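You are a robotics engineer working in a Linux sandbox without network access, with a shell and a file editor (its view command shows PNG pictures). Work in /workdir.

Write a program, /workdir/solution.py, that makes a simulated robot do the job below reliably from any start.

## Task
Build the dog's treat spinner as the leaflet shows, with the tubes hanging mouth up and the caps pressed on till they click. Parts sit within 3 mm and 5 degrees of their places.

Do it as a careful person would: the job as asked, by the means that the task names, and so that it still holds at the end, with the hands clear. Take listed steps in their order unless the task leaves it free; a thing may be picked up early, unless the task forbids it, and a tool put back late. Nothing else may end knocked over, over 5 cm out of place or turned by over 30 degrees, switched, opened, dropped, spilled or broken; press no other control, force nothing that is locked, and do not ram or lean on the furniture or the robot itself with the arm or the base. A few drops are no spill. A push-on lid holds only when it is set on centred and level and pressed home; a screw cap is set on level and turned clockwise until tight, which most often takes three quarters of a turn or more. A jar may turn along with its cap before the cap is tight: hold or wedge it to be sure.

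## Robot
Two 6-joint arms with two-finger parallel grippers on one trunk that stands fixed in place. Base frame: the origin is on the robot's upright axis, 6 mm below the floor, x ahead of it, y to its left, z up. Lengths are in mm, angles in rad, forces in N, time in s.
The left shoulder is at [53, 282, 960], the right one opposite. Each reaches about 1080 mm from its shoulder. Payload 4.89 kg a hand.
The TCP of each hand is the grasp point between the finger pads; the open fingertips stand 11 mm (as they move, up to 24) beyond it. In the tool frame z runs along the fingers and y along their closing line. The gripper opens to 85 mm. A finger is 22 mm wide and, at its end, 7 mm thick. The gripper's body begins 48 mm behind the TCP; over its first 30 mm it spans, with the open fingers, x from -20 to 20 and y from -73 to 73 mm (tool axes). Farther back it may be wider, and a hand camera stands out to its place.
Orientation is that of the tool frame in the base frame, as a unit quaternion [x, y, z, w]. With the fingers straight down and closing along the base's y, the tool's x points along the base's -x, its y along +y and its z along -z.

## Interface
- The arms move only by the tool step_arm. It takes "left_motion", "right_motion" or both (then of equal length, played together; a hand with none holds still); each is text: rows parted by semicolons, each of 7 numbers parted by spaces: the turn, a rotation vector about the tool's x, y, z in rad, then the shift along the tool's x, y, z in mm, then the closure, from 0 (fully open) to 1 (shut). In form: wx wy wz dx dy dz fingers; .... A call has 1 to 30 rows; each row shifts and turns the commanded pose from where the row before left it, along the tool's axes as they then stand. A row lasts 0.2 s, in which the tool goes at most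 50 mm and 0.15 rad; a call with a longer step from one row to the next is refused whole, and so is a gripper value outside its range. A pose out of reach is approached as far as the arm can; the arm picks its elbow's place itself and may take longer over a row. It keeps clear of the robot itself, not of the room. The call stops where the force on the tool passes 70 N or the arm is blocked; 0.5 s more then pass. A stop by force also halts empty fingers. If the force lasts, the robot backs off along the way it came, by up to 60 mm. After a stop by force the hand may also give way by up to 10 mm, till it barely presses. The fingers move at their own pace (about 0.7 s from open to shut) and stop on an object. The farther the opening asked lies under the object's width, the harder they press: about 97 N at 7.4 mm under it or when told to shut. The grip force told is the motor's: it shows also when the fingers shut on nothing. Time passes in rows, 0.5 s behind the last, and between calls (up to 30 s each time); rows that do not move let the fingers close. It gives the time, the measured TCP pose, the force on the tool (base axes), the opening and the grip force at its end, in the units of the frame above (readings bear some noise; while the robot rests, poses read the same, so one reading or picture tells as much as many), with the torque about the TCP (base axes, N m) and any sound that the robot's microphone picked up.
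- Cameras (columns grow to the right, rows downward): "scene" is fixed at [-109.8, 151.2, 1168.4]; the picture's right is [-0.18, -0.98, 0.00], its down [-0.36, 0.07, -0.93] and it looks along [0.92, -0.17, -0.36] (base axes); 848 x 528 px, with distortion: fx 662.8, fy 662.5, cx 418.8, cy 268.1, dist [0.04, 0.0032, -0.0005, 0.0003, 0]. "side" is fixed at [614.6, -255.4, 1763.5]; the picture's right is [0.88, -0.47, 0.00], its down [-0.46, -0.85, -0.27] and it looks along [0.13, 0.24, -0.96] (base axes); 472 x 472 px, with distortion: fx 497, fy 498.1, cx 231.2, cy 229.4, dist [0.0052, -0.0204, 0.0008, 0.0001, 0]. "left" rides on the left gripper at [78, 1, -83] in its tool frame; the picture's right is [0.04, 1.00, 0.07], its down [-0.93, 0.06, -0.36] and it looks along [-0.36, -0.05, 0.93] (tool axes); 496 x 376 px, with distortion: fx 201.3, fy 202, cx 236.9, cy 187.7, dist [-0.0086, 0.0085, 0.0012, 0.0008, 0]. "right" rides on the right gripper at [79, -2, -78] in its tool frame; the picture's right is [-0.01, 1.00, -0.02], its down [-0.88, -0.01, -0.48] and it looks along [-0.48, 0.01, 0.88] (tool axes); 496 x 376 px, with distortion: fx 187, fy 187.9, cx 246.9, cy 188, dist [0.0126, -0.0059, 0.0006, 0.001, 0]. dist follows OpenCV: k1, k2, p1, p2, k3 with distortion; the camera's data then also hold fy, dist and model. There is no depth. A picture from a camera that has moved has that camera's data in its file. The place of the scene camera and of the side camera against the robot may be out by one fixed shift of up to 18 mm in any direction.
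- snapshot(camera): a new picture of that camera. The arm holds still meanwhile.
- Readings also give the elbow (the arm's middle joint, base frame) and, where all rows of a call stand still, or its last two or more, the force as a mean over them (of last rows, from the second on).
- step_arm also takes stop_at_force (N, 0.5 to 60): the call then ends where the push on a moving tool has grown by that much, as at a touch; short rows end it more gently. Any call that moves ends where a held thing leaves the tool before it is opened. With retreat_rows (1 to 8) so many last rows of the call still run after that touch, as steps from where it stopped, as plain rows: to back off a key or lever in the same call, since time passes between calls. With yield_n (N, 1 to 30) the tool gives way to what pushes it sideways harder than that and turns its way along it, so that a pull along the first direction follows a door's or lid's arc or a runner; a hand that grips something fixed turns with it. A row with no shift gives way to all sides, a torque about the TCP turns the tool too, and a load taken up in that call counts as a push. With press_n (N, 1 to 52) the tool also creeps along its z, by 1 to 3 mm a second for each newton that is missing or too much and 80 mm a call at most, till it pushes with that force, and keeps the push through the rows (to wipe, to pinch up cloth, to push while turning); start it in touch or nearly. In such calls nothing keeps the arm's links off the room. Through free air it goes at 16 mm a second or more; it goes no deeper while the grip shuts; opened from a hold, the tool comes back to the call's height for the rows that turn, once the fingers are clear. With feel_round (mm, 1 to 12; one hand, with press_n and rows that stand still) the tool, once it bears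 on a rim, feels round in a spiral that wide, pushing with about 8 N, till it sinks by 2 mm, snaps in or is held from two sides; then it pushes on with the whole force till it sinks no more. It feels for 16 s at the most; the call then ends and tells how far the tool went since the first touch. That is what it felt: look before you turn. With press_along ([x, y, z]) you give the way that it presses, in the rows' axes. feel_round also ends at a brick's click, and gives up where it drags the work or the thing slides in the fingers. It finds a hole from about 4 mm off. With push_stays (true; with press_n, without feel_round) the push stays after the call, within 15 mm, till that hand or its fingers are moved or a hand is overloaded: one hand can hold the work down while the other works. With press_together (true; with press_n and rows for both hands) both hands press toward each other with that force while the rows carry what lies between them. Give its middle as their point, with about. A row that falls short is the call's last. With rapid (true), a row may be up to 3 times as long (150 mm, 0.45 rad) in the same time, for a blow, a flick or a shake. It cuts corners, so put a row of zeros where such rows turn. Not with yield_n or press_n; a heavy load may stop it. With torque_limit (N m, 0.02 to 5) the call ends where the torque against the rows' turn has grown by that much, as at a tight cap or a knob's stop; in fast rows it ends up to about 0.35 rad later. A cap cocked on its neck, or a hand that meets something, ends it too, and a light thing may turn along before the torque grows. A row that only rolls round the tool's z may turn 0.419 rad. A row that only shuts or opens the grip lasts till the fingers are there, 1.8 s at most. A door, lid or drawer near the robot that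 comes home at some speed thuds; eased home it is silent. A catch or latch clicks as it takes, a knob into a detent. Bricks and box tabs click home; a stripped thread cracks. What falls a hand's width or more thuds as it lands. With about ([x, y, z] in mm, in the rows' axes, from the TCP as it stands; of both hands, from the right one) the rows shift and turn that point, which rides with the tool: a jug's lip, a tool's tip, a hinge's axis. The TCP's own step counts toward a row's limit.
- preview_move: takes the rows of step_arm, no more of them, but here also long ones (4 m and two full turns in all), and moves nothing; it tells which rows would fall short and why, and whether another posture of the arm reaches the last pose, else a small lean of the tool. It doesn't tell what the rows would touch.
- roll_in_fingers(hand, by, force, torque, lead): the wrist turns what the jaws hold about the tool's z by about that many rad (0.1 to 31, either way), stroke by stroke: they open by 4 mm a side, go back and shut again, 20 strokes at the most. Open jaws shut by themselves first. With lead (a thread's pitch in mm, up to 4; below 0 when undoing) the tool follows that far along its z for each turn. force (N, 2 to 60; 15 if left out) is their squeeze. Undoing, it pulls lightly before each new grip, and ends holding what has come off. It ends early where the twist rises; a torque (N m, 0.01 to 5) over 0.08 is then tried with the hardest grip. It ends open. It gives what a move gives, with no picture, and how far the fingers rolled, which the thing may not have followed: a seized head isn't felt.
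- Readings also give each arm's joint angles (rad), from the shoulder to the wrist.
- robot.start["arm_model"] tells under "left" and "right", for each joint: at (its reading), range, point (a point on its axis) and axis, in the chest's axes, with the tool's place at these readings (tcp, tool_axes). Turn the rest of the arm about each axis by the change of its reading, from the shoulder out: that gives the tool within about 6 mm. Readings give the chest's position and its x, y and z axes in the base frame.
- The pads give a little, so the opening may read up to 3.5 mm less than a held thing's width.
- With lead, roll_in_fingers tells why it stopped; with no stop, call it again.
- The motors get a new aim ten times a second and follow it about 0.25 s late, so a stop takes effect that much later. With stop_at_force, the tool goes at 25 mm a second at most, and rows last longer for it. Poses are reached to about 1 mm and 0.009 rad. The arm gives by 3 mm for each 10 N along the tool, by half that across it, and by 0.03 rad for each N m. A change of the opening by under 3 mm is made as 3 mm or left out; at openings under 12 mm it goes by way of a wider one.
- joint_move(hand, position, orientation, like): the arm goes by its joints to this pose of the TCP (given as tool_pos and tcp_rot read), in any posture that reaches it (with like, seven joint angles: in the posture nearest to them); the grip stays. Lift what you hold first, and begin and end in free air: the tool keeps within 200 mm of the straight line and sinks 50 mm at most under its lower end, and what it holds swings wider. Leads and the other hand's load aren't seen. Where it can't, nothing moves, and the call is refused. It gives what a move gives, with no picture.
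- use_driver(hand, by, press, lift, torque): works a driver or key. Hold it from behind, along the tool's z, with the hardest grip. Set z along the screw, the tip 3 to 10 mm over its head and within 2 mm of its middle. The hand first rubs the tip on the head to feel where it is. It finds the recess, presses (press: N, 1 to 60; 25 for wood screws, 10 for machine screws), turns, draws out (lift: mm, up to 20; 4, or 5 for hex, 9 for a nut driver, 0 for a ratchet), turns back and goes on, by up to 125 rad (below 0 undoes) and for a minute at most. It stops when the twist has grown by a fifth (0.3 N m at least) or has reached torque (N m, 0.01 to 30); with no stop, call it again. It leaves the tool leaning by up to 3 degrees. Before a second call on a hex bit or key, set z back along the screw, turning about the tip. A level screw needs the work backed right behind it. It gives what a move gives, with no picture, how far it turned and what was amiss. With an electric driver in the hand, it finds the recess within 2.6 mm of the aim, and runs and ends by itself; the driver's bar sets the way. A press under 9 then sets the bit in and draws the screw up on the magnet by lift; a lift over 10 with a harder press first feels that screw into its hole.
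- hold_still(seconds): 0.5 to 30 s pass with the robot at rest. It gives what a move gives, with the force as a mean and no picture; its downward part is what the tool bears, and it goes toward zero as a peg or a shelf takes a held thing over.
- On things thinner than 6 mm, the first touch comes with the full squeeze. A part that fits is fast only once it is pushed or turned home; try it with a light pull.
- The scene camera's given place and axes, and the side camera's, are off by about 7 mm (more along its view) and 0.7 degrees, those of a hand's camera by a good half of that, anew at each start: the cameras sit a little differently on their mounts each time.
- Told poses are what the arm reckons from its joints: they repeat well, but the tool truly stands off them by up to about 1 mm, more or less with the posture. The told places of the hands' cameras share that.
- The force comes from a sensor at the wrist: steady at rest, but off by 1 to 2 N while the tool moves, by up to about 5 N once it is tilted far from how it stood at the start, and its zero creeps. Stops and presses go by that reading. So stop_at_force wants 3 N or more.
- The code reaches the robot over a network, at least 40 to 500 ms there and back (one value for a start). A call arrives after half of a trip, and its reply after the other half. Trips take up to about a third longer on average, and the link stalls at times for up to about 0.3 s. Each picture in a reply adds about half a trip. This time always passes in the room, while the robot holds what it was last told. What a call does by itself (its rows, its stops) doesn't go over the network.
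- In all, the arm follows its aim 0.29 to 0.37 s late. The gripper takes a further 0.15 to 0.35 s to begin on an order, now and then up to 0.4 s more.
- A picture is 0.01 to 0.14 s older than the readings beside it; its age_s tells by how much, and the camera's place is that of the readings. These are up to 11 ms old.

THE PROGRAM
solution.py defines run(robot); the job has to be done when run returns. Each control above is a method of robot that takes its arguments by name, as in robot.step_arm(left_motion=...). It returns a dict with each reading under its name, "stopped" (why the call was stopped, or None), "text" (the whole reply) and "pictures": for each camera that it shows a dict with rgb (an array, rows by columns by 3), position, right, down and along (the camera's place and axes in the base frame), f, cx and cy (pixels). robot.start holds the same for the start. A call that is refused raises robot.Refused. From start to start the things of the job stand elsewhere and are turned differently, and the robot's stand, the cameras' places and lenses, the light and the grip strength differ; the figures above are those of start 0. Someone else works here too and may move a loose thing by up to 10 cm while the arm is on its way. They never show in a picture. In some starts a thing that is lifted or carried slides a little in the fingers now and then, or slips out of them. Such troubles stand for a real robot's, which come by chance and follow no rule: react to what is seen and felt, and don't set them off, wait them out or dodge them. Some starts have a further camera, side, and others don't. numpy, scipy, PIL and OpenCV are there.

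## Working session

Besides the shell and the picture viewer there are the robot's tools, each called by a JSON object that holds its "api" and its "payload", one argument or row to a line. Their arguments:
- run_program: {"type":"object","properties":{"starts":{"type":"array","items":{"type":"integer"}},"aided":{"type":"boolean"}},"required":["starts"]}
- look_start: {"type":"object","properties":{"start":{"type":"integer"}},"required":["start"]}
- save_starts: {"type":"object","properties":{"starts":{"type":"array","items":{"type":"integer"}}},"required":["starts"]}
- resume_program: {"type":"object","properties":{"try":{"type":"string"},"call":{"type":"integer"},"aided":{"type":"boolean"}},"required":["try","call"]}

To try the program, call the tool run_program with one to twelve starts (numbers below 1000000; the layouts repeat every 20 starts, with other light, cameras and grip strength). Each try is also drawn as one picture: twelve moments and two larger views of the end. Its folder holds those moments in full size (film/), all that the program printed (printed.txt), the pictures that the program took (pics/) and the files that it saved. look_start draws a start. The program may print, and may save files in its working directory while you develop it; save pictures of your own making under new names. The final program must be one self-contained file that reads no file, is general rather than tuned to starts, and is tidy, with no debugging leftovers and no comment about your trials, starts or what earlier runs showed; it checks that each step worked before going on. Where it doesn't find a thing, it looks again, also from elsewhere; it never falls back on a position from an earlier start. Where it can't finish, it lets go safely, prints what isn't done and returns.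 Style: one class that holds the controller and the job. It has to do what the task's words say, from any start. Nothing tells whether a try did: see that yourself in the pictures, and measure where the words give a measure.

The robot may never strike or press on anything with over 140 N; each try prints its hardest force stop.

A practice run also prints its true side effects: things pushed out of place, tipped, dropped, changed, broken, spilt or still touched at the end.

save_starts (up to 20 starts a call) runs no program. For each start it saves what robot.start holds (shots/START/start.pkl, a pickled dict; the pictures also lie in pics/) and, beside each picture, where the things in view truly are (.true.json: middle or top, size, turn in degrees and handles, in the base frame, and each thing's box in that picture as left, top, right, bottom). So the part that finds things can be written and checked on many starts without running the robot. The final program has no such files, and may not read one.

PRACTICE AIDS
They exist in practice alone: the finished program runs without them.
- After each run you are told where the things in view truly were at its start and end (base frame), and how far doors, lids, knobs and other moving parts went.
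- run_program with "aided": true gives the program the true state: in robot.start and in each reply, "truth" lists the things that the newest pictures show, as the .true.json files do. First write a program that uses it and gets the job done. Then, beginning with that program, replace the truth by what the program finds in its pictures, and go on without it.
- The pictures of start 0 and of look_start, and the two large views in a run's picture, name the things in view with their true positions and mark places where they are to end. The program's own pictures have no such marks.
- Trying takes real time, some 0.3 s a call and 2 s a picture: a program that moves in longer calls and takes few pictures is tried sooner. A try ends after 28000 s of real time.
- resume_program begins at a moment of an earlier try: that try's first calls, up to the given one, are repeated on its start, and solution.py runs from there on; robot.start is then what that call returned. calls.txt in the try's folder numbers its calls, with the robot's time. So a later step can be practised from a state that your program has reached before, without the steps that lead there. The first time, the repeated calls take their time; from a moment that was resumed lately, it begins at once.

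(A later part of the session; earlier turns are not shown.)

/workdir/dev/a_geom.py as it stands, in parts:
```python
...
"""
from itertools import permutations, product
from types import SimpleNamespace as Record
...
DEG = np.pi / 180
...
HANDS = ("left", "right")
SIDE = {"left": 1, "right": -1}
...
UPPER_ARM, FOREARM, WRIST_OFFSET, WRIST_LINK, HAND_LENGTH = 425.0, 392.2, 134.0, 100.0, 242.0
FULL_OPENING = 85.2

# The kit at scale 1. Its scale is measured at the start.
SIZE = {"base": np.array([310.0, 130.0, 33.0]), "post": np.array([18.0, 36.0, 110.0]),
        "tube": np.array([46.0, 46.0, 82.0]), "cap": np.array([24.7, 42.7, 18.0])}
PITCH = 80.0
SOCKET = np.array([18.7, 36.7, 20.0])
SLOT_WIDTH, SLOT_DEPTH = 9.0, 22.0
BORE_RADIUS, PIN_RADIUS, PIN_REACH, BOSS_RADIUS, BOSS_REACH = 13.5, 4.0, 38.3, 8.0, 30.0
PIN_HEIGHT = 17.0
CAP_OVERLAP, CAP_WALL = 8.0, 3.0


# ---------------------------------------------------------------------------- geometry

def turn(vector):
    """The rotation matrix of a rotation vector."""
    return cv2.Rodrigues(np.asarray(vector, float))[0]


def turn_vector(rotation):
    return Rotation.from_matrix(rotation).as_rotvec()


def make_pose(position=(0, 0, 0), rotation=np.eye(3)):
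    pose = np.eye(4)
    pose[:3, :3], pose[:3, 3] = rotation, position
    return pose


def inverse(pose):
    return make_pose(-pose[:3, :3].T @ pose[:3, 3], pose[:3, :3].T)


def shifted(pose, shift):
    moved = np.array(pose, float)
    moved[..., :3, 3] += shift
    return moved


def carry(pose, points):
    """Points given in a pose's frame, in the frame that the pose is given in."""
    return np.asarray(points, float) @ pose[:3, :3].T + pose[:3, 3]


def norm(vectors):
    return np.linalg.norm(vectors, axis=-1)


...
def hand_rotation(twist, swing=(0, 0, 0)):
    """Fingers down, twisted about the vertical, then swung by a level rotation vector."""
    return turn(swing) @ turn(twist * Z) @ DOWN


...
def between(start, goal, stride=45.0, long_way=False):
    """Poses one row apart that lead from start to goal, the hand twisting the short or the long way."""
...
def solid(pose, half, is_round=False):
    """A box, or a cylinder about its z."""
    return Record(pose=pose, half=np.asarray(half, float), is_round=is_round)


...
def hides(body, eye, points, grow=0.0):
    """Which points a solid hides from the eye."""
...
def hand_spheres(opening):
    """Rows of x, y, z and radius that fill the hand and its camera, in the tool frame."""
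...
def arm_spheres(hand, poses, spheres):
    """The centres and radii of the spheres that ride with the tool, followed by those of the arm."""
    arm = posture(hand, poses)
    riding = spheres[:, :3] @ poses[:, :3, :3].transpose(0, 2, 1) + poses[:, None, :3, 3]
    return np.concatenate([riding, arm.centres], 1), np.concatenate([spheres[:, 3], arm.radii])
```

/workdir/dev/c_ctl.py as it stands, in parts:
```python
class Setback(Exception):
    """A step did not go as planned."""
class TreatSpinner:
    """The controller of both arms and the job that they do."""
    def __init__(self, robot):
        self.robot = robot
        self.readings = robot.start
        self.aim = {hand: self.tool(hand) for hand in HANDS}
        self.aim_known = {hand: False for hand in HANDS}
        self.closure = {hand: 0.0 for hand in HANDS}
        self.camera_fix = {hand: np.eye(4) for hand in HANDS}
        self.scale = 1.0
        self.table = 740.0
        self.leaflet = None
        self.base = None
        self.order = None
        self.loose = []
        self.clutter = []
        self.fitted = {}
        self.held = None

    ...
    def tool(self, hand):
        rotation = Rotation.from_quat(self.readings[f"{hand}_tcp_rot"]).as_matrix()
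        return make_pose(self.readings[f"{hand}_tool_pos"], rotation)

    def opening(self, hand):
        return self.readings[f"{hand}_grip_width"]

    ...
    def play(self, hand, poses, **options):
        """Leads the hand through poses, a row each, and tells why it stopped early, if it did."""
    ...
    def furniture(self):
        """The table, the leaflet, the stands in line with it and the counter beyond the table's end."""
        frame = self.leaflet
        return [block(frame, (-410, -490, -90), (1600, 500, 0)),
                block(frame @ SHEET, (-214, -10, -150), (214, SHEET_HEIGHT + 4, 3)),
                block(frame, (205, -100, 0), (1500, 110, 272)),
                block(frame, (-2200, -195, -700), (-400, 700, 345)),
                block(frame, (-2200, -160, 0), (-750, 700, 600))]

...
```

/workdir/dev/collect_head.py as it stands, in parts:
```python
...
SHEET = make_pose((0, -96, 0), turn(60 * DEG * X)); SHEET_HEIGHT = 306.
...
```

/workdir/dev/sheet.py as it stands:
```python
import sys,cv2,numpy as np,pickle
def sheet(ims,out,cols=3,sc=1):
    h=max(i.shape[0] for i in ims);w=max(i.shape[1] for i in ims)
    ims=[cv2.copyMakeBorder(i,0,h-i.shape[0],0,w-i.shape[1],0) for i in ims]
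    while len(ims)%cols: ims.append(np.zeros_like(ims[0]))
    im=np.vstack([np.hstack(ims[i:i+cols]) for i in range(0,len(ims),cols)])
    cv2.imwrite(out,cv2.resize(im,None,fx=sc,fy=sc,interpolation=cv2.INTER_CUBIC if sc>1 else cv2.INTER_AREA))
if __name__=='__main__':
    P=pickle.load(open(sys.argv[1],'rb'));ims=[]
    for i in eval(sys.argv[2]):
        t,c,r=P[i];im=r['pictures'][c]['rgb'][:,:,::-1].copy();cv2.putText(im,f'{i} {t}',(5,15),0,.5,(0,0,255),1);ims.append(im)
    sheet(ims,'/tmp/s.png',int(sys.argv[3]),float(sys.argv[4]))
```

View /tmp/s2.png

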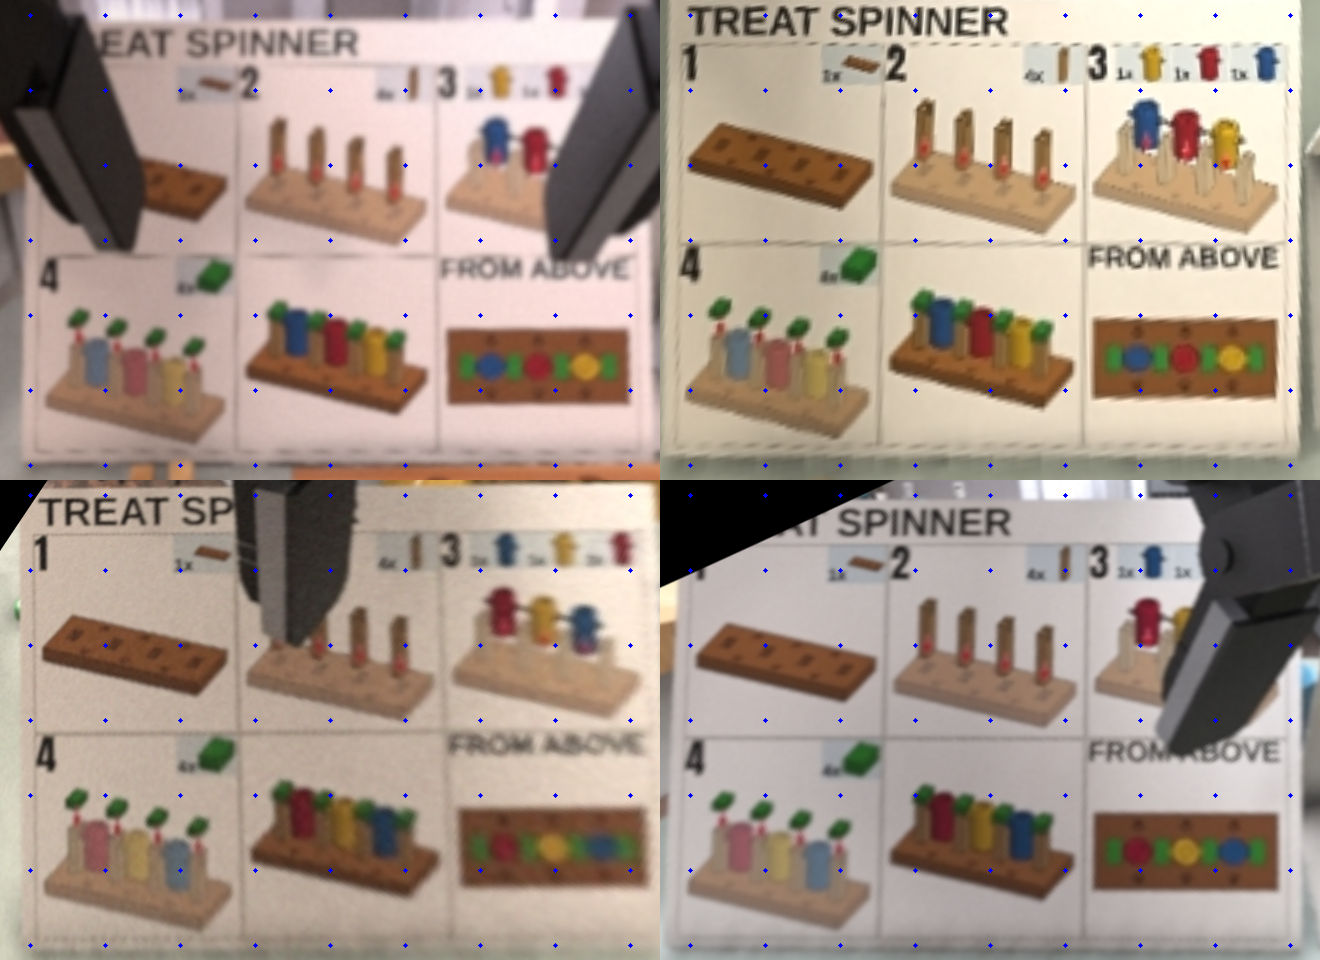

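```bash
cd /workdir; python3 - <<'E'
s=open('dev/a_geom.py').read()
s=s.replace('''FULL_OPENING = 85.2
''','''FULL_OPENING = 85.2
CAMERA_PLACE = np.array([80.0, 0.0, -81.0])
FREE_RAY = np.array([-0.19, 0.0, 0.98])  # the middle of what a hand's camera sees past the fingers
''')
s=s.replace('''CAP_OVERLAP, CAP_WALL = 8.0, 3.0
''','''CAP_OVERLAP, CAP_WALL = 8.0, 3.0
TUBE_COLOURS = ("red", "yellow", "blue")
HUES = {"wood": (10, 58), "red": (-22, 15), "yellow": (36, 72), "green": (92, 160), "blue": (195, 240)}

# The leaflet's sheet: its slope, its drawings as (darkness, outline), and the view from above on it.
SHEET_SLOPE, SHEET_HEIGHT, SHEET_FOOT = 62 * DEG, 297.0, -96.0
DRAWINGS = [(1.0, [(75, 40), (197, 40), (197, 91), (75, 91)]),
            (0.9, [(-58, 61), (44, 33), (62, 52), (47, 86), (-43, 109), (-46, 79)]),
            (0.5, [(-192, 39), (-91, 13), (-72, 34), (-93, 66), (-173, 86)]),
            (1.0, [(-194, 197), (-175, 218), (-72, 194), (-88, 165), (-193, 188)]),
            (0.5, [(-58, 170), (42, 146), (61, 168), (-40, 192)]),
            (0.55, [(77, 170), (177, 146), (196, 168), (170, 215), (105, 232)])]
PLAN_MIDDLE, PLAN_PITCH = np.array([136.0, 65.5, 0.0]), 31.7
''')
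open('dev/a_geom.py','w').write(s)
s=open('dev/c_ctl.py').read()
s=s.replace('frame @ SHEET,','sheet_of(frame),')
open('dev/c_ctl.py','w').write(s)
E
cat > dev/b_vis.py <<'E'
# ---------------------------------------------------------------------------- the parts' shapes

def make_part(kind, pose, colour=None):
    return Record(kind=kind, pose=pose, colour=colour or ("green" if kind == "cap" else "wood"))


def sheet_of(leaflet):
    """The frame of the leaflet's sheet: x to the right, y up the page."""
    return leaflet @ make_pose(SHEET_FOOT * Y, turn(SHEET_SLOPE * X))


def solids_of(part, scale):
    half = SIZE[part.kind] * scale / 2
    if part.kind != "tube":
        return [solid(part.pose, half)]
    axle = part.pose @ make_pose(PIN_HEIGHT * scale * Z, turn(90 * DEG * Y))
    return [solid(part.pose, half, True), solid(axle, scale * np.array([BOSS_RADIUS, BOSS_RADIUS, BOSS_REACH]), True),
            solid(axle, scale * np.array([PIN_RADIUS, PIN_RADIUS, PIN_REACH]), True)]


def part_spheres(kind, pose, scale):
    """Rows of x, y, z and radius that fill a part at a pose."""
    rows = {"post": [(0, y, z, 9) for y in (-9.5, 9.5) for z in np.linspace(-46, 46, 7)],
            "tube": [(0, 0, z, 23) for z in (-18, 0, 18)] + [(x, 0, PIN_HEIGHT, 4.5) for x in (-34, -27, 27, 34)]
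            + [(17 * np.cos(a), 17 * np.sin(a), -35, 6) for a in np.arange(6) * 60 * DEG],
            "cap": [(x, y, 0, 9) for x in (-4, 4) for y in (-13, 0, 13)]}[kind]
    rows = scale * np.array(rows, float)
    return np.column_stack([carry(pose, rows[:, :3]), rows[:, 3]])


def straight_edge(middle, half, face_a, face_b):
    """Samples of an edge: point, direction, and the way across each of its two faces."""
    count = int(np.clip(norm(half) / 1.5, 3, 10) + norm(half) / 12)
    return [(middle + t * half, half / norm(half), face_a, face_b)
            for t in np.linspace(-1, 1, count) * (1 - 2.2 / norm(half))]


def round_edge(middle, axis, radius, inward, depth, count):
    """Samples of a rim; its flat face reaches inward from it, and its wall down the axis."""
    first = np.cross(axis, Y)
    spokes = [np.cos(a) * first + np.sin(a) * Y for a in np.arange(count) * 2 * np.pi / count]
    return [(middle + radius * spoke, np.cross(axis, spoke), -inward * spoke, -depth * axis) for spoke in spokes]


def hole_edges(middle, half_a, half_b, depth, land):
    """Samples of the rim of a rectangular hole."""
    return [sample for a, b in ((half_a, half_b), (half_b, half_a)) for sign in (-1, 1)
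            for sample in straight_edge(middle + sign * a, b, sign * a / norm(a) * land, depth)]


@lru_cache(maxsize=None)
def fixed_edges(kind):
    """The samples of a part's edges at scale 1."""
    half = np.diag(SIZE[kind] / 2)
    if kind == "tube":
        radius, wall = half[0, 0], half[0, 0] - BORE_RADIUS
        samples = round_edge(half[2], Z, radius, wall, 80, 40) + round_edge(half[2], Z, BORE_RADIUS, -wall, 30, 32)
        samples += round_edge(-half[2], -Z, radius, radius, 80, 32)
        for end in (X, -X):
            samples += round_edge(PIN_HEIGHT * Z + BOSS_REACH * end, end, BOSS_RADIUS, 16, 8, 16)
        return np.array(samples)
    samples = [sample for a, b, c in (half, half[[1, 2, 0]], half[[2, 0, 1]]) for i, j in product((-1, 1), repeat=2)
               for sample in straight_edge(i * b + j * c, a, -2 * i * b, -2 * j * c)]
    if kind == "base":
        for k in range(4):
            samples += hole_edges(half[2] + (k - 1.5) * PITCH * X, SOCKET * X / 2, SOCKET * Y / 2, -60 * Z, 20)
    elif kind == "cap":
        samples += hole_edges(-half[2], half[0] - CAP_WALL * X, half[1] - CAP_WALL * Y, CAP_OVERLAP * Z, CAP_WALL)
    else:
        samples = [s for s in samples if abs(s[0][1]) > SLOT_WIDTH / 2 + 1.5 or s[0][2] < 0]
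        for face in (-half[0], half[0]):
            samples += straight_edge(face + half[2] - SLOT_DEPTH * Z, SLOT_WIDTH / 2 * Y, -30 * Z, -2 * face)
            for side in (-Y, Y):
                samples += straight_edge(face + half[2] + (SLOT_WIDTH * side - SLOT_DEPTH * Z) / 2,
                                         SLOT_DEPTH / 2 * Z, 13 * side, -2 * face)
    return np.array(samples)


def outline_edges(eye, middle, half, radius):
    """Samples of the two lines along which the eye sees a cylinder end."""
    axis = half / norm(half)
    toward = eye - middle - (eye - middle) @ axis * axis
    if norm(toward) < 1.5 * radius:
        return []
    near, toward = radius / norm(toward), toward / norm(toward)
    samples = []
    for sign in (-1, 1):
        spoke = near * toward + sign * np.sqrt(1 - near ** 2) * np.cross(axis, toward)
        away = sign * np.cross(axis, spoke)
        samples += straight_edge(middle + radius * spoke, half, -radius * (spoke + away), radius * (away - spoke))
    return samples


def edges_of(part, scale, eye):
    """A part's edge samples in the base frame, and which of them belong to its steel pins."""
    samples, steel = fixed_edges(part.kind), []
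    if part.kind == "tube":
        eye = carry(inverse(part.pose), eye) / scale
        plastic = outline_edges(eye, 0 * Z, SIZE["tube"] * Z / 2, SIZE["tube"][0] / 2)
        for end in (X, -X):
            plastic += outline_edges(eye, PIN_HEIGHT * Z + (BOSS_REACH - 3.5) * end, 4 * end, BOSS_RADIUS)
            steel += outline_edges(eye, PIN_HEIGHT * Z + (PIN_REACH - 4) * end, 5 * end, PIN_RADIUS)
            steel += round_edge(PIN_HEIGHT * Z + PIN_REACH * end, end, PIN_RADIUS, 8, 8, 8)
        samples = np.array([*samples, *plastic, *steel])
    samples = scale * samples @ part.pose[:3, :3].T
    samples[:, 0] += part.pose[:3, 3]
    return samples, np.arange(len(samples)) >= len(samples) - len(steel)


# ---------------------------------------------------------------------------- pictures

def ramp(values, low, high):
    return np.clip((values - low) / (high - low), 0, 1)


def project(view, points):
    """The pixels of points; those behind the camera or far to its side land outside the picture."""
    local = (points - view.pose[:3, 3]) @ view.pose[:3, :3]
    depth = np.maximum(local[..., 2], 1e-3)
    x, y = np.clip(local[..., 0] / depth, -2, 2), np.clip(local[..., 1] / depth, -2, 2)
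    k1, k2, p1, p2, k3 = view.dist
    r2 = x * x + y * y
    gain = 1 + np.clip(r2 * (k1 + r2 * (k2 + r2 * k3)), -0.25, 0.25)
    return np.stack([view.focal[0] * (x * gain + 2 * p1 * x * y + p2 * (r2 + 2 * x * x)) + view.centre[0],
                     view.focal[1] * (y * gain + 2 * p2 * x * y + p1 * (r2 + 2 * y * y)) + view.centre[1]], -1)


def sample(image, pixels):
    """An image's values at a list or grid of pixels, 0 outside it."""
    grid = pixels.astype(np.float32).reshape(-1, pixels.shape[-2], 2)
    return cv2.remap(image, grid, None, cv2.INTER_LINEAR).reshape(pixels.shape[:-1] + image.shape[2:])


def make_view(camera, picture, fix):
    """A picture with its camera's data; fix is the camera's true pose in its told frame."""
    told = make_pose(picture["position"], np.array([picture["right"], picture["down"], picture["along"]]).T)
    return Record(camera=camera, told=told, pose=told @ fix, rgb=picture["rgb"].astype(np.float32) / 255,
                  focal=(picture["f"], picture.get("fy", picture["f"])), centre=(picture["cx"], picture["cy"]),
                  dist=picture.get("dist", np.zeros(5)))


def mask_robot(view, centres, radii):
    """Marks where in the picture these spheres of the robot leave the view free."""
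    rows, columns = view.rgb.shape[:2]
    u, v = np.meshgrid(np.arange(1.5, columns, 4), np.arange(1.5, rows, 4))
    rays = np.stack([(u - view.centre[0]) / view.focal[0], (v - view.centre[1]) / view.focal[1], 1 + 0 * u], -1)
    local = (centres - view.pose[:3, 3]) @ view.pose[:3, :3]
    tangent = np.sqrt(np.maximum(norm(local) ** 2 - (radii + 3) ** 2, 1))
    free = (rays / norm(rays)[..., None] @ local.T < tangent).all(-1)
    view.free = cv2.resize(free.astype(np.float32), (columns, rows))


def neutral_colour(view, points=None):
    """The usual colour of the pale things in the picture or at given points of it, if there are enough."""
    if points is None:
        colours = view.rgb[::5, ::5].reshape(-1, 3)
    else:
        pixels = project(view, points)
        colours = sample(view.rgb, pixels)[sample(view.free, pixels) > 0.9]
    top = colours.max(1)
    pale = colours[(top > 0.25) & (top < 0.97) & (colours.min(1) > 0.7 * top)]
    return np.median(pale / pale.mean(1, keepdims=True), 0) if len(pale) > 80 else None


def find_colours(view, neutral):
    """Adds maps from 0 to 1: for each of the parts' colours, for any strong colour, and for bare table."""
    smooth = cv2.GaussianBlur(view.rgb, (0, 0), 0.6)
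    hue, saturation, value = cv2.split(cv2.cvtColor(smooth / np.float32(neutral), cv2.COLOR_RGB2HSV))
    strong = ramp(saturation, 0.14, 0.30)
    view.maps = {"any": strong * ramp(saturation * value, 0.025, 0.06), "bare": (1 - strong) * ramp(value, 0.1, 0.2)}
    for colour, (low, high) in HUES.items():
        off = np.abs((hue - (low + high) / 2 + 180) % 360 - 180) - (high - low) / 2
        view.maps[colour] = view.maps["any"] * ramp(off, 4, -4)
    view.smooth = smooth


def grid_over(frame, low, high, step):
    """A grid of points in a frame's x-y plane."""
    x, y = np.meshgrid(np.arange(low[0], high[0], step), np.arange(low[1], high[1], step))
    return carry(frame, np.stack([x, y, 0 * x], -1))


def filled(views, colour, points):
    """From 0 to 1, how well the views agree that a thing of this colour is at the points."""
    pro = con = 0
    for view in views:
        pixels = project(view, points)
        weight = sample(view.free, pixels) * ramp(norm(points - view.pose[:3, 3]), 1000, 400)
        shown = sample(view.maps[colour], pixels)
        pro = pro + weight * shown
        con = con + weight * (sample(view.maps["bare"], pixels) + 0.1 * (1 - shown))
    return pro / (pro + (1 + 0.4 * pro) * con + 0.25)


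def find_rectangles(fill, grid, size, count, least):
    """Poses at which a rectangle of this size stands out in a map over a grid, the best first."""
    along = grid[0, 1] - grid[0, 0]
    step, heading = norm(along), np.arctan2(along[1], along[0])
    rim = 4 + 2 * step
    reach = int((norm(size) / 2 + rim) / step) + 1
    x, y = np.meshgrid(*[np.arange(-reach, reach + 1) * step] * 2)
    yaws = np.arange(0, 180, 3 if max(size) > 80 else 10) * DEG
    scores = []
    for yaw in yaws:
        outside = np.maximum(np.abs(x * np.cos(yaw) + y * np.sin(yaw)) - size[0] / 2,
                             np.abs(y * np.cos(yaw) - x * np.sin(yaw)) - size[1] / 2)
        inner = ramp(outside, step / 2, -step / 2)
        ring = (1 - inner) * (outside < rim)
        kernel = inner / inner.sum() - ring / ring.sum()
        scores.append(cv2.filter2D(fill.astype(np.float32), -1, kernel, borderType=cv2.BORDER_REPLICATE))
    best, which, poses = np.max(scores, 0), np.argmax(scores, 0), []
    while len(poses) < count and best.max() > least:
        cell = np.unravel_index(best.argmax(), best.shape)
        poses.append(make_pose(grid[cell], turn((heading + yaws[which[cell]]) * Z)))
        best[(np.abs(carry(inverse(poses[-1]), grid)[..., :2]) < np.add(size, min(size) * 0.6) / 2).all(-1)] = 0
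    return poses


def trace_edges(view, part, scale, blockers, reach, masked):
    """Looks across each edge of a part that the view should show, and rates the steps of colour there."""
    eye = view.pose[:3, 3]
    samples, steel = edges_of(part, scale, eye)
    points, _, face_a, face_b = samples.transpose(1, 0, 2)
    shows_a, shows_b = ((points - eye) * face_b).sum(1) > 0, ((points - eye) * face_a).sum(1) > 0
    pixels = project(view, points)
    seen = (shows_a | shows_b) & (pixels > 4).all(1) & (pixels < np.array(view.rgb.shape[1::-1]) - 5).all(1)
    if masked:
        seen &= sample(view.free, pixels) > 0.9
    for body in solids_of(part, scale):
        seen &= ~hides(body, eye, points, -0.4)
    for body in blockers:
        seen &= ~hides(body, eye, points, 0.8)
    if seen.sum() < 2:
        return None
    samples, pixels, steel, shows_a, crease = (a[seen] for a in (samples, pixels, steel, shows_a, shows_a & shows_b))
    points = samples[:, 0]
    slope = np.stack([project(view, points + 0.5 * axis) - project(view, points - 0.5 * axis) for axis in (X, Y, Z)], 2)
    tangent = (slope @ samples[:, 1, :, None])[..., 0]
    tangent /= norm(tangent)[:, None] + 1e-9
    normal = tangent[:, ::-1] * (1, -1)
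    widths = np.einsum("ni,nij,nkj->nk", normal, slope, samples[:, 2:])
    width = np.where(shows_a, widths[:, 0], widths[:, 1])
    normal *= -np.sign(width)[:, None]
    width = np.where(crease, np.abs(widths).min(1), np.abs(width))

    offsets = np.arange(-reach - 2, reach + 2.1, 0.5)
    line = pixels[:, None] + offsets[:, None] * normal[:, None]
    colours = np.mean([sample(view.smooth, line + t * tangent[:, None]) for t in (-1.2, 0, 1.2)], 0)
    step = norm(np.gradient(colours, 0.5, axis=1))
    own = np.where(steel[:, None], 1 - sample(view.maps["any"], line), sample(view.maps[part.colour], line))
    before, here, after = step[:, 3:-5], step[:, 4:-4], step[:, 5:-3]
    rating = ramp(here / (colours[:, 4:-4].mean(2) + 0.15), 0.02, 0.09) * ((here > before) & (here >= after))
    rating *= own[:, :-8] * np.where(crease[:, None], 0.4 + 0.6 * own[:, 8:], 1 - 0.3 * own[:, 8:])
    places = offsets[4:-4] + 0.25 * np.clip((after - before) / np.maximum(2 * here - before - after, 1e-6), -1, 1)
    return Record(view=view, points=points, pull=np.einsum("ni,nij->nj", normal, slope), rating=rating,
                  places=places, weight=np.where((width > 0.6) & (width < 3.5), 0.15, 1.0))


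def settle(slopes, traces, spread, so_far, search):
    """The change of the unknowns that lays the traced edges on steps of colour, and each edge's support."""
    rating, places, weight = (np.concatenate([getattr(t, name) for t in traces])
                              for name in ("rating", "places", "weight"))
    slopes, rows, change = slopes * spread, np.arange(len(slopes)), np.zeros(len(spread))
    if search:
        tries = np.random.default_rng(0).normal(size=(1200, len(spread)))
        tries[0] = 0
        for width, blur in ((1.0, 4.0), (0.3, 2.5)):
            soft = ndimage.gaussian_filter1d(ndimage.maximum_filter1d(rating, 5, 1), blur, 1) * weight[:, None]
            soft[:, [0, -1]] = 0
            cells = np.rint(2 * (change + width * tries) @ slopes.T).astype(int) + rating.shape[1] // 2
            change = change + width * tries[soft[rows, cells.clip(0, rating.shape[1] - 1)].sum(1).argmax()]
    for width in (1.6, 1.1, 0.8, 0.7, 0.7):
        fitness = rating * np.exp(-0.5 * ((places - (slopes @ change)[:, None]) / width) ** 2)
        chosen = fitness.argmax(1)
        trust = weight * fitness[rows, chosen] / 0.6 ** 2
        change = np.linalg.solve(slopes.T * trust @ slopes + np.eye(len(spread)),
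                                 slopes.T * trust @ places[rows, chosen] - so_far)
    return change, fitness[rows, chosen]


def fit_edges(views, parts, scale, shift, tilt, blockers=(), axes=np.eye(3), masked=True, grow=0.0, fixes=None):
    """Moves parts as one body so that their edges lie where the views show edges.

    shift and tilt say how far the body may be off along and about the given axes, grow how far its scale
    may be off. With fixes, the mounts of the cameras are fitted as well. The result holds the first part's
    pose and the share of the edges that the pictures bear out, in all and view by view.
    """
    parts, views = [Record(**vars(part)) for part in parts], [Record(**vars(view)) for view in views]
    cameras, fixes = list(fixes or ()), dict(fixes or {})
    spread = np.array([*shift, *np.multiply(tilt, DEG), grow] + ([3.0] * 3 + [0.5 * DEG] * 3) * len(cameras))
    so_far = np.zeros(len(spread))
    result = Record(pose=parts[0].pose, scale=scale, fixes=fixes, support=0.0, supports=[0.0], count=0)
    bodies = [solids_of(part, scale) for part in parts]
    for reach in (int(np.clip(3.5 * max(shift), 6, 26)), 4, 3):
        middle = parts[0].pose[:3, 3]
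        traces = [trace_edges(view, part, scale, list(blockers) + sum(bodies[:i] + bodies[i + 1:], []), reach, masked)
                  for view in views for i, part in enumerate(parts)]
        traces = [trace for trace in traces if trace]
        if not traces:
            return result
        slopes = []
        for trace in traces:
            pull, arm, camera = trace.pull, trace.points - middle, trace.view.pose
            mount = -np.hstack([pull @ camera[:3, :3], np.cross(trace.points - camera[:3, 3], pull) @ camera[:3, :3]])
            slopes.append(np.hstack([pull @ axes, np.cross(arm, pull) @ axes, (arm * pull).sum(1, keepdims=True)]
                                    + [mount * (name == trace.view.camera) for name in cameras]))
        change, support = settle(np.vstack(slopes), traces, spread, so_far, reach > 4)
        so_far, change = so_far + change, change * spread
        rotation, scale = turn(axes @ change[3:6]), scale * (1 + change[6])
        for part in parts:
            part.pose = make_pose(middle + axes @ change[:3] - rotation @ middle, rotation) @ part.pose
        bodies = [solids_of(part, scale) for part in parts]
        for name, step in zip(cameras, change[7:].reshape(-1, 6)):
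            fixes[name] = fixes[name] @ make_pose(step[:3], turn(step[3:]))
        for view in views:
            view.pose = view.told @ fixes[view.camera] if view.camera in fixes else view.pose
    weight = np.concatenate([trace.weight for trace in traces])
    owners = np.concatenate([[id(trace.view)] * len(trace.weight) for trace in traces])
    supports = [np.sum((weight * support)[owners == id(v)]) / (np.sum(weight[owners == id(v)]) + 1) for v in views]
    return Record(pose=parts[0].pose, scale=scale, fixes=fixes, supports=supports, count=weight.sum(),
                  support=weight @ support / (weight.sum() + 1))


def match_leaflet(views, leaflets, step):
    """For each supposed pose of the leaflet, how well its drawings agree with the views, up to 1."""
    page = np.zeros((300, 420), np.float32)
    for darkness, outline in DRAWINGS:
        cv2.fillPoly(page, [np.array(outline) + (210, 0)], darkness)
    spots = grid_over(np.eye(4), (-204, 12), (205, 236), step).reshape(-1, 3)
    drawn = sample(cv2.GaussianBlur(page, (0, 0), step / 3), spots[:, :2] + (210, 0))
    spots, scores = carry(sheet_of(np.eye(4)), spots), []
    darkness = [cv2.GaussianBlur(1 - view.rgb.min(2), (0, 0), step / 8) for view in views]
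    for batch in np.array_split(np.array(leaflets), len(leaflets) * len(spots) // 200000 + 1):
        points = spots @ batch[:, :3, :3].transpose(0, 2, 1) + batch[:, None, :3, 3]
        total, seen_in_all = 0, 0.25 * len(spots)
        for view, dark in zip(views, darkness):
            pixels = project(view, points)
            seen, shown = sample(view.free, pixels) > 0.9, sample(dark, pixels)
            count = seen.sum(1, keepdims=True) + 1e-6
            a, b = (seen * (c - (c * seen).sum(1, keepdims=True) / count) for c in (drawn, shown))
            total = total + count[:, 0] * (a * b).sum(1) / np.sqrt((a * a).sum(1) * (b * b).sum(1) + 1e-3)
            seen_in_all = seen_in_all + count[:, 0]
        scores.append(total / seen_in_all)
    return np.concatenate(scores)


def refine_leaflet(views, leaflet, rise):
    """The best pose of the leaflet near a given one, whose height may be off by rise, and its match."""
    tries = np.random.default_rng(0).normal(size=(120, 4))
    tries[0] = 0
    for width in (8, 5, 3, 2, 1):
        poses = [leaflet @ make_pose(width * t[:3] * (1, 1, rise / 8), turn(width * t[3] * 0.3 * DEG * Z))
                 for t in tries]
        scores = match_leaflet(views, poses, 7)
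        leaflet = poses[scores.argmax()]
    return leaflet, scores.max()


def read_order(view, leaflet):
    """The tubes' colours from left to right in the leaflet's view from above, or None if it isn't clear."""
    patch = grid_over(np.eye(4), (-2, -4), (3, 5), 2).reshape(-1, 3)
    row = PLAN_MIDDLE + np.arange(-3, 4)[:, None, None] * PLAN_PITCH / 2 * X + patch
    best, order = 0.5, None
    for slide in grid_over(np.eye(4), (-8, -8), (9, 9), 2).reshape(-1, 3):
        pixels = project(view, carry(sheet_of(leaflet), row + slide))
        share = {colour: sample(view.maps[colour], pixels).mean(1) for colour in (*TUBE_COLOURS, "green")}
        for colours in permutations(TUBE_COLOURS):
            score = min(share["green"][::2].mean(), *(share[c][2 * i + 1] for i, c in enumerate(colours)))
            if score > best:
                best, order = score, colours
    return order


E
sed -i 's/^from itertools import/from functools import lru_cache\nfrom itertools import/' dev/a_geom.py
cat > dev/d_see.py <<'E'
    # ------------------------------------------------------------------------ seeing

    def look(self, hand):
        """A new picture from a hand's camera."""
        return self.prepare(hand, self.robot.snapshot(camera=hand)["pictures"][hand])

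    def prepare(self, hand, picture):
        view = make_view(hand, picture, self.camera_fix[hand])
        arms = [arm_spheres(h, self.tool(h)[None], hand_spheres(self.opening(h))) for h in HANDS]
        centres, radii = np.vstack([arm[0][0] for arm in arms]), np.hstack([arm[1] for arm in arms])
        apart = norm(centres - view.pose[:3, 3]) > radii + 34
        mask_robot(view, centres[apart], radii[apart])
        table = None if self.leaflet is None else self.work_area(0, 15).reshape(-1, 3)
        neutral = neutral_colour(view, table)
        if neutral is not None:
            self.neutral[hand] = neutral
        find_colours(view, self.neutral[hand])
        return view

    def work_area(self, height, step):
        """A grid at a height over the part of the table that lies in front of the stands."""
        return grid_over(shifted(self.leaflet, height * Z), (-400, -485), (900, -60), step)

    def find_base(self, views):
        """The empty base, roughly, wherever it lies ahead of the robot."""
        grid = grid_over(make_pose((self.table + SIZE["base"][2]) * Z), (300, -700), (1300, 700), 5)
        fill = filled(views, "wood", grid)
        fits = [fit_edges(views, [make_part("base", shifted(pose, -SIZE["base"] * Z / 2))], 1.0,
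                          (9, 9, 7), (0, 0, 2), grow=0.04, fixes=self.camera_fix)
                for pose in find_rectangles(fill, grid, SIZE["base"][:2], 3, 0.2)]
        best = max(fits, key=lambda fit: fit.support, default=None)
        return best if best and best.support > 0.4 else None

    def find_leaflet(self, views):
        """The leaflet, which stands somewhere behind the base and faces the robot."""
        foot = np.array([*self.base.pose[:2, 3], self.table])
        frames = [make_pose(foot, turn(yaw * DEG * Z)) for yaw in range(-150, -29, 6)]
        poses = [make_pose(spot, frame[:3, :3]) for frame in frames
                 for spot in grid_over(frame, (-400, 120), (200, 440), 12).reshape(-1, 3)]
        scores = match_leaflet(views, poses, 22)
        leaflet, match = max((refine_leaflet(views, poses[i], 4) for i in np.argsort(-scores)[:3]),
                             key=lambda found: found[1])
        return leaflet if match > 0.5 else None

    def survey(self):
        """Finds the base and the leaflet from high above the table."""
        for x, y, lean in ((610, 0, 20), (520, 0, 12), (680, -110, 25), (680, 90, 25)):
            for hand in sorted(HANDS, key=lambda name: -y * SIDE[name]):
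                high = shifted(self.aim[hand], max(1075 - self.aim[hand][2, 3], 0) * Z)
                goal = make_pose((x, y + 170 * SIDE[hand], 1075), hand_rotation(0, -lean * DEG * Y))
                self.play(hand, between(self.aim[hand], high) + between(high, goal))
            views = [self.look(hand) for hand in HANDS]
            found = self.find_base(views)
            if found:
                self.take_base(found)
                self.leaflet = self.find_leaflet(views)
                if self.leaflet is not None:
                    return
        raise Setback("the base and the leaflet were not found")

    def take_base(self, fit):
        self.base, self.scale = make_part("base", fit.pose), fit.scale
        self.table = fit.pose[2, 3] - SIZE["base"][2] * fit.scale / 2

    def circle_base(self, hand):
        """Pictures of the base from many sides."""
        side, views = SIDE[hand], []
        for distance, twist, swing in ((290, 0, (-35, 0)), (170, -90, (-40, 0)), (230, -75, (0, -10)),
                                       (200, 0, (0, -35)), (210, 0, (0, 0)), (220, 80, (0, -10))):
            self.face(hand, self.base.pose[:3, 3] + 16 * Z, distance, side * twist * DEG,
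                      DEG * np.array([side * swing[0], swing[1], 0]))
            views.append(self.look(hand))
        return views

    def look_over_table(self, hand, aside=0.0):
        """Pictures of the hand's half of the table."""
        views = []
        for spot in {"left": ((-230, -290), (20, -330)), "right": ((600, -290), (360, -300))}[hand]:
            self.face(hand, carry(self.leaflet, (spot[0] + aside, spot[1] - aside, 0)), 340)
            views.append(self.look(hand))
        return views

E
sed -i 's/^        self.scale = 1.0/        self.neutral = {hand: np.ones(3) for hand in HANDS}\n        self.scale = 1.0/' dev/c_ctl.py
cat > dev/off.py <<'E'
import sys,pickle,time;sys.path.insert(0,'/workdir/dev');sys.path.insert(0,'/workdir')
from core import *
from sheet import sheet
np.set_printoptions(precision=2,suppress=True,linewidth=200)
def mk(L):
    return TreatSpinner(Record(start=L[0]['readings']))
def vw(s,l):
    s.readings=l['readings'];return s.prepare(l['hand'],l['pic'])
def yaw(T): return np.degrees(np.arctan2(T[1,0],T[0,0]))
def draw(view,parts,scale,k=2,blockers=(),masked=True):
    im=cv2.resize((view.rgb[:,:,::-1]*(.6+.4*view.free[...,None])*255).astype(np.uint8),None,fx=k,fy=k,interpolation=cv2.INTER_CUBIC)
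    for p in parts:
        t=trace_edges(view,p,scale,list(blockers)+[b for q in parts if q is not p for b in solids_of(q,scale)],3,masked)
        if not t: continue
        f=(t.rating*np.exp(-.5*(t.places/.7)**2)).max(1)
        for q,g in zip(project(view,t.points),f): cv2.circle(im,tuple(np.round((q+.5)*k-.5).astype(int)),1,(255,255,0) if g>.4 else (255,0,255),-1)
    return im
E
cat dev/a_geom.py dev/b_vis.py dev/c_ctl.py dev/d_see.py > dev/core.py
cat > dev/t4.py <<'E'
from off import *
for r in ('006_start0','006_start3'):
    L=pickle.load(open(f'/workdir/runs/{r}/log.pkl','rb'));s=mk(L);t=time.time()
    V=[vw(s,l) for l in L if l['tag']=='survey'];print('views',time.time()-t)
    f=s.find_base(V);print(f.pose[:3,3],yaw(f.pose),f.scale*310,f.support,np.array(f.supports),time.time()-t);s.take_base(f)
    s.leaflet=s.find_leaflet(V);print(s.leaflet[:3,3],yaw(s.leaflet),refine_leaflet(V,s.leaflet,4)[1],[read_order(v,s.leaflet) for v in V],time.time()-t)
    V=[vw(s,l) for l in L if l['tag']=='calib']
    if not V: continue
    for it in range(2):
        f=fit_edges(V,[s.base],s.scale,(5,5,5),(0,0,1),grow=.02,fixes=s.camera_fix);s.take_base(f);s.camera_fix=f.fixes
        for v in V: v.pose=v.told@f.fixes[v.camera]
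        print(f.pose[:3,3],yaw(f.pose),f.scale*310,f.support,np.array(f.supports),time.time()-t,[(x[:3,3],turn_vector(x[:3,:3])/DEG) for x in f.fixes.values()])
    print('top',s.table+33*s.scale,[l['readings'][l['hand']+'_tool_pos'][2]-23.6 for l in L if l['tag']=='touch'])
    for v in V:
        g=fit_edges([v],[s.base],s.scale,(2,2,2),(0,0,1));print(g.pose[:3,3]-f.pose[:3,3],round(yaw(g.pose)-yaw(f.pose),2),round(g.support,2),read_order(v,s.leaflet))
    sheet([draw(v,[s.base],s.scale) for v in V[1:5]],'/tmp/s.png',2,.75)
E
python3 dev/t4.py
```

```text
views 0.06918573379516602
[764.14  60.91 759.83] 136.4260690516026 292.3982306668401 0.7717232962403652 [0.77 0.77] 0.35018420219421387
[845.53 278.2  747.7 ] -42.05376219947374 0.6893615134581017 [None, ('red', 'yellow', 'blue')] 1.7520837783813477
[765.58  63.17 761.44] 137.0290698958402 290.64714988604186 0.7054514396237858 [0.66 0.75 0.77 0.7  0.79 0.74 0.59 0.75 0.63 0.7  0.62 0.75 0.73 0.64] 2.3016254901885986 [(array([ 6.35, -0.95,  5.61]), array([0.18, 0.61, 0.13])), (array([1.63, 5.37, 2.92]), array([ 0.05,  0.4 , -0.54]))]
[765.58  63.17 761.46] 137.0394104667751 290.54110173009104 0.7060927089358289 [0.66 0.75 0.78 0.7  0.79 0.74 0.59 0.74 0.63 0.7  0.62 0.75 0.73 0.64] 2.479902744293213 [(array([ 6.35, -0.96,  5.67]), array([0.17, 0.61, 0.12])), (array([1.63, 5.37, 2.99]), array([ 0.06,  0.4 , -0.55]))]
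top 776.920955770561 [778.3, 777.3]
[ 0.8   0.27 -0.29] 0.06 0.78 ('red', 'yellow', 'blue')
[0.31 0.02 0.18] 0.0 0.79 None
[0.11 0.49 0.27] 0.04 0.86 ('red', 'yellow', 'blue')
[ 0.52  0.08 -0.31] 0.09 0.75 ('red', 'yellow', 'blue')
[-0.22  0.24  0.06] -0.01 0.84 None
[ 0.37 -0.17  0.27] -0.02 0.81 ('red', 'yellow', 'blue')
[ 0.76 -0.45  0.14] -0.05 0.78 ('red', 'yellow', 'blue')
[-0.53 -0.03  0.33] 0.05 0.78 ('red', 'yellow', 'blue')
[-0.42 -0.1   0.1 ] -0.14 0.69 ('red', 'yellow', 'blue')
[-0.68  0.39  0.7 ] 0.09 0.84 ('red', 'yellow', 'blue')
[-0.9   0.26  0.53] 0.13 0.68 ('red', 'yellow', 'blue')
[-0.27 -0.32 -0.15] 0.06 0.81 None
[-0.6  -0.07  0.61] -0.09 0.85 ('red', 'yellow', 'blue')
[-0.28 -0.31 -0.29] -0.07 0.75 None
views 0.032971858978271484
[914.82  79.4  758.33] 83.73510968689138 300.26692136013116 0.7473120350449686 [0.79 0.7 ] 0.26528191566467285
[1136.16  201.92  741.05] -91.6576678526411 0.7340162488408082 [('yellow', 'red', 'blue'), None] 1.5969607830047607
```

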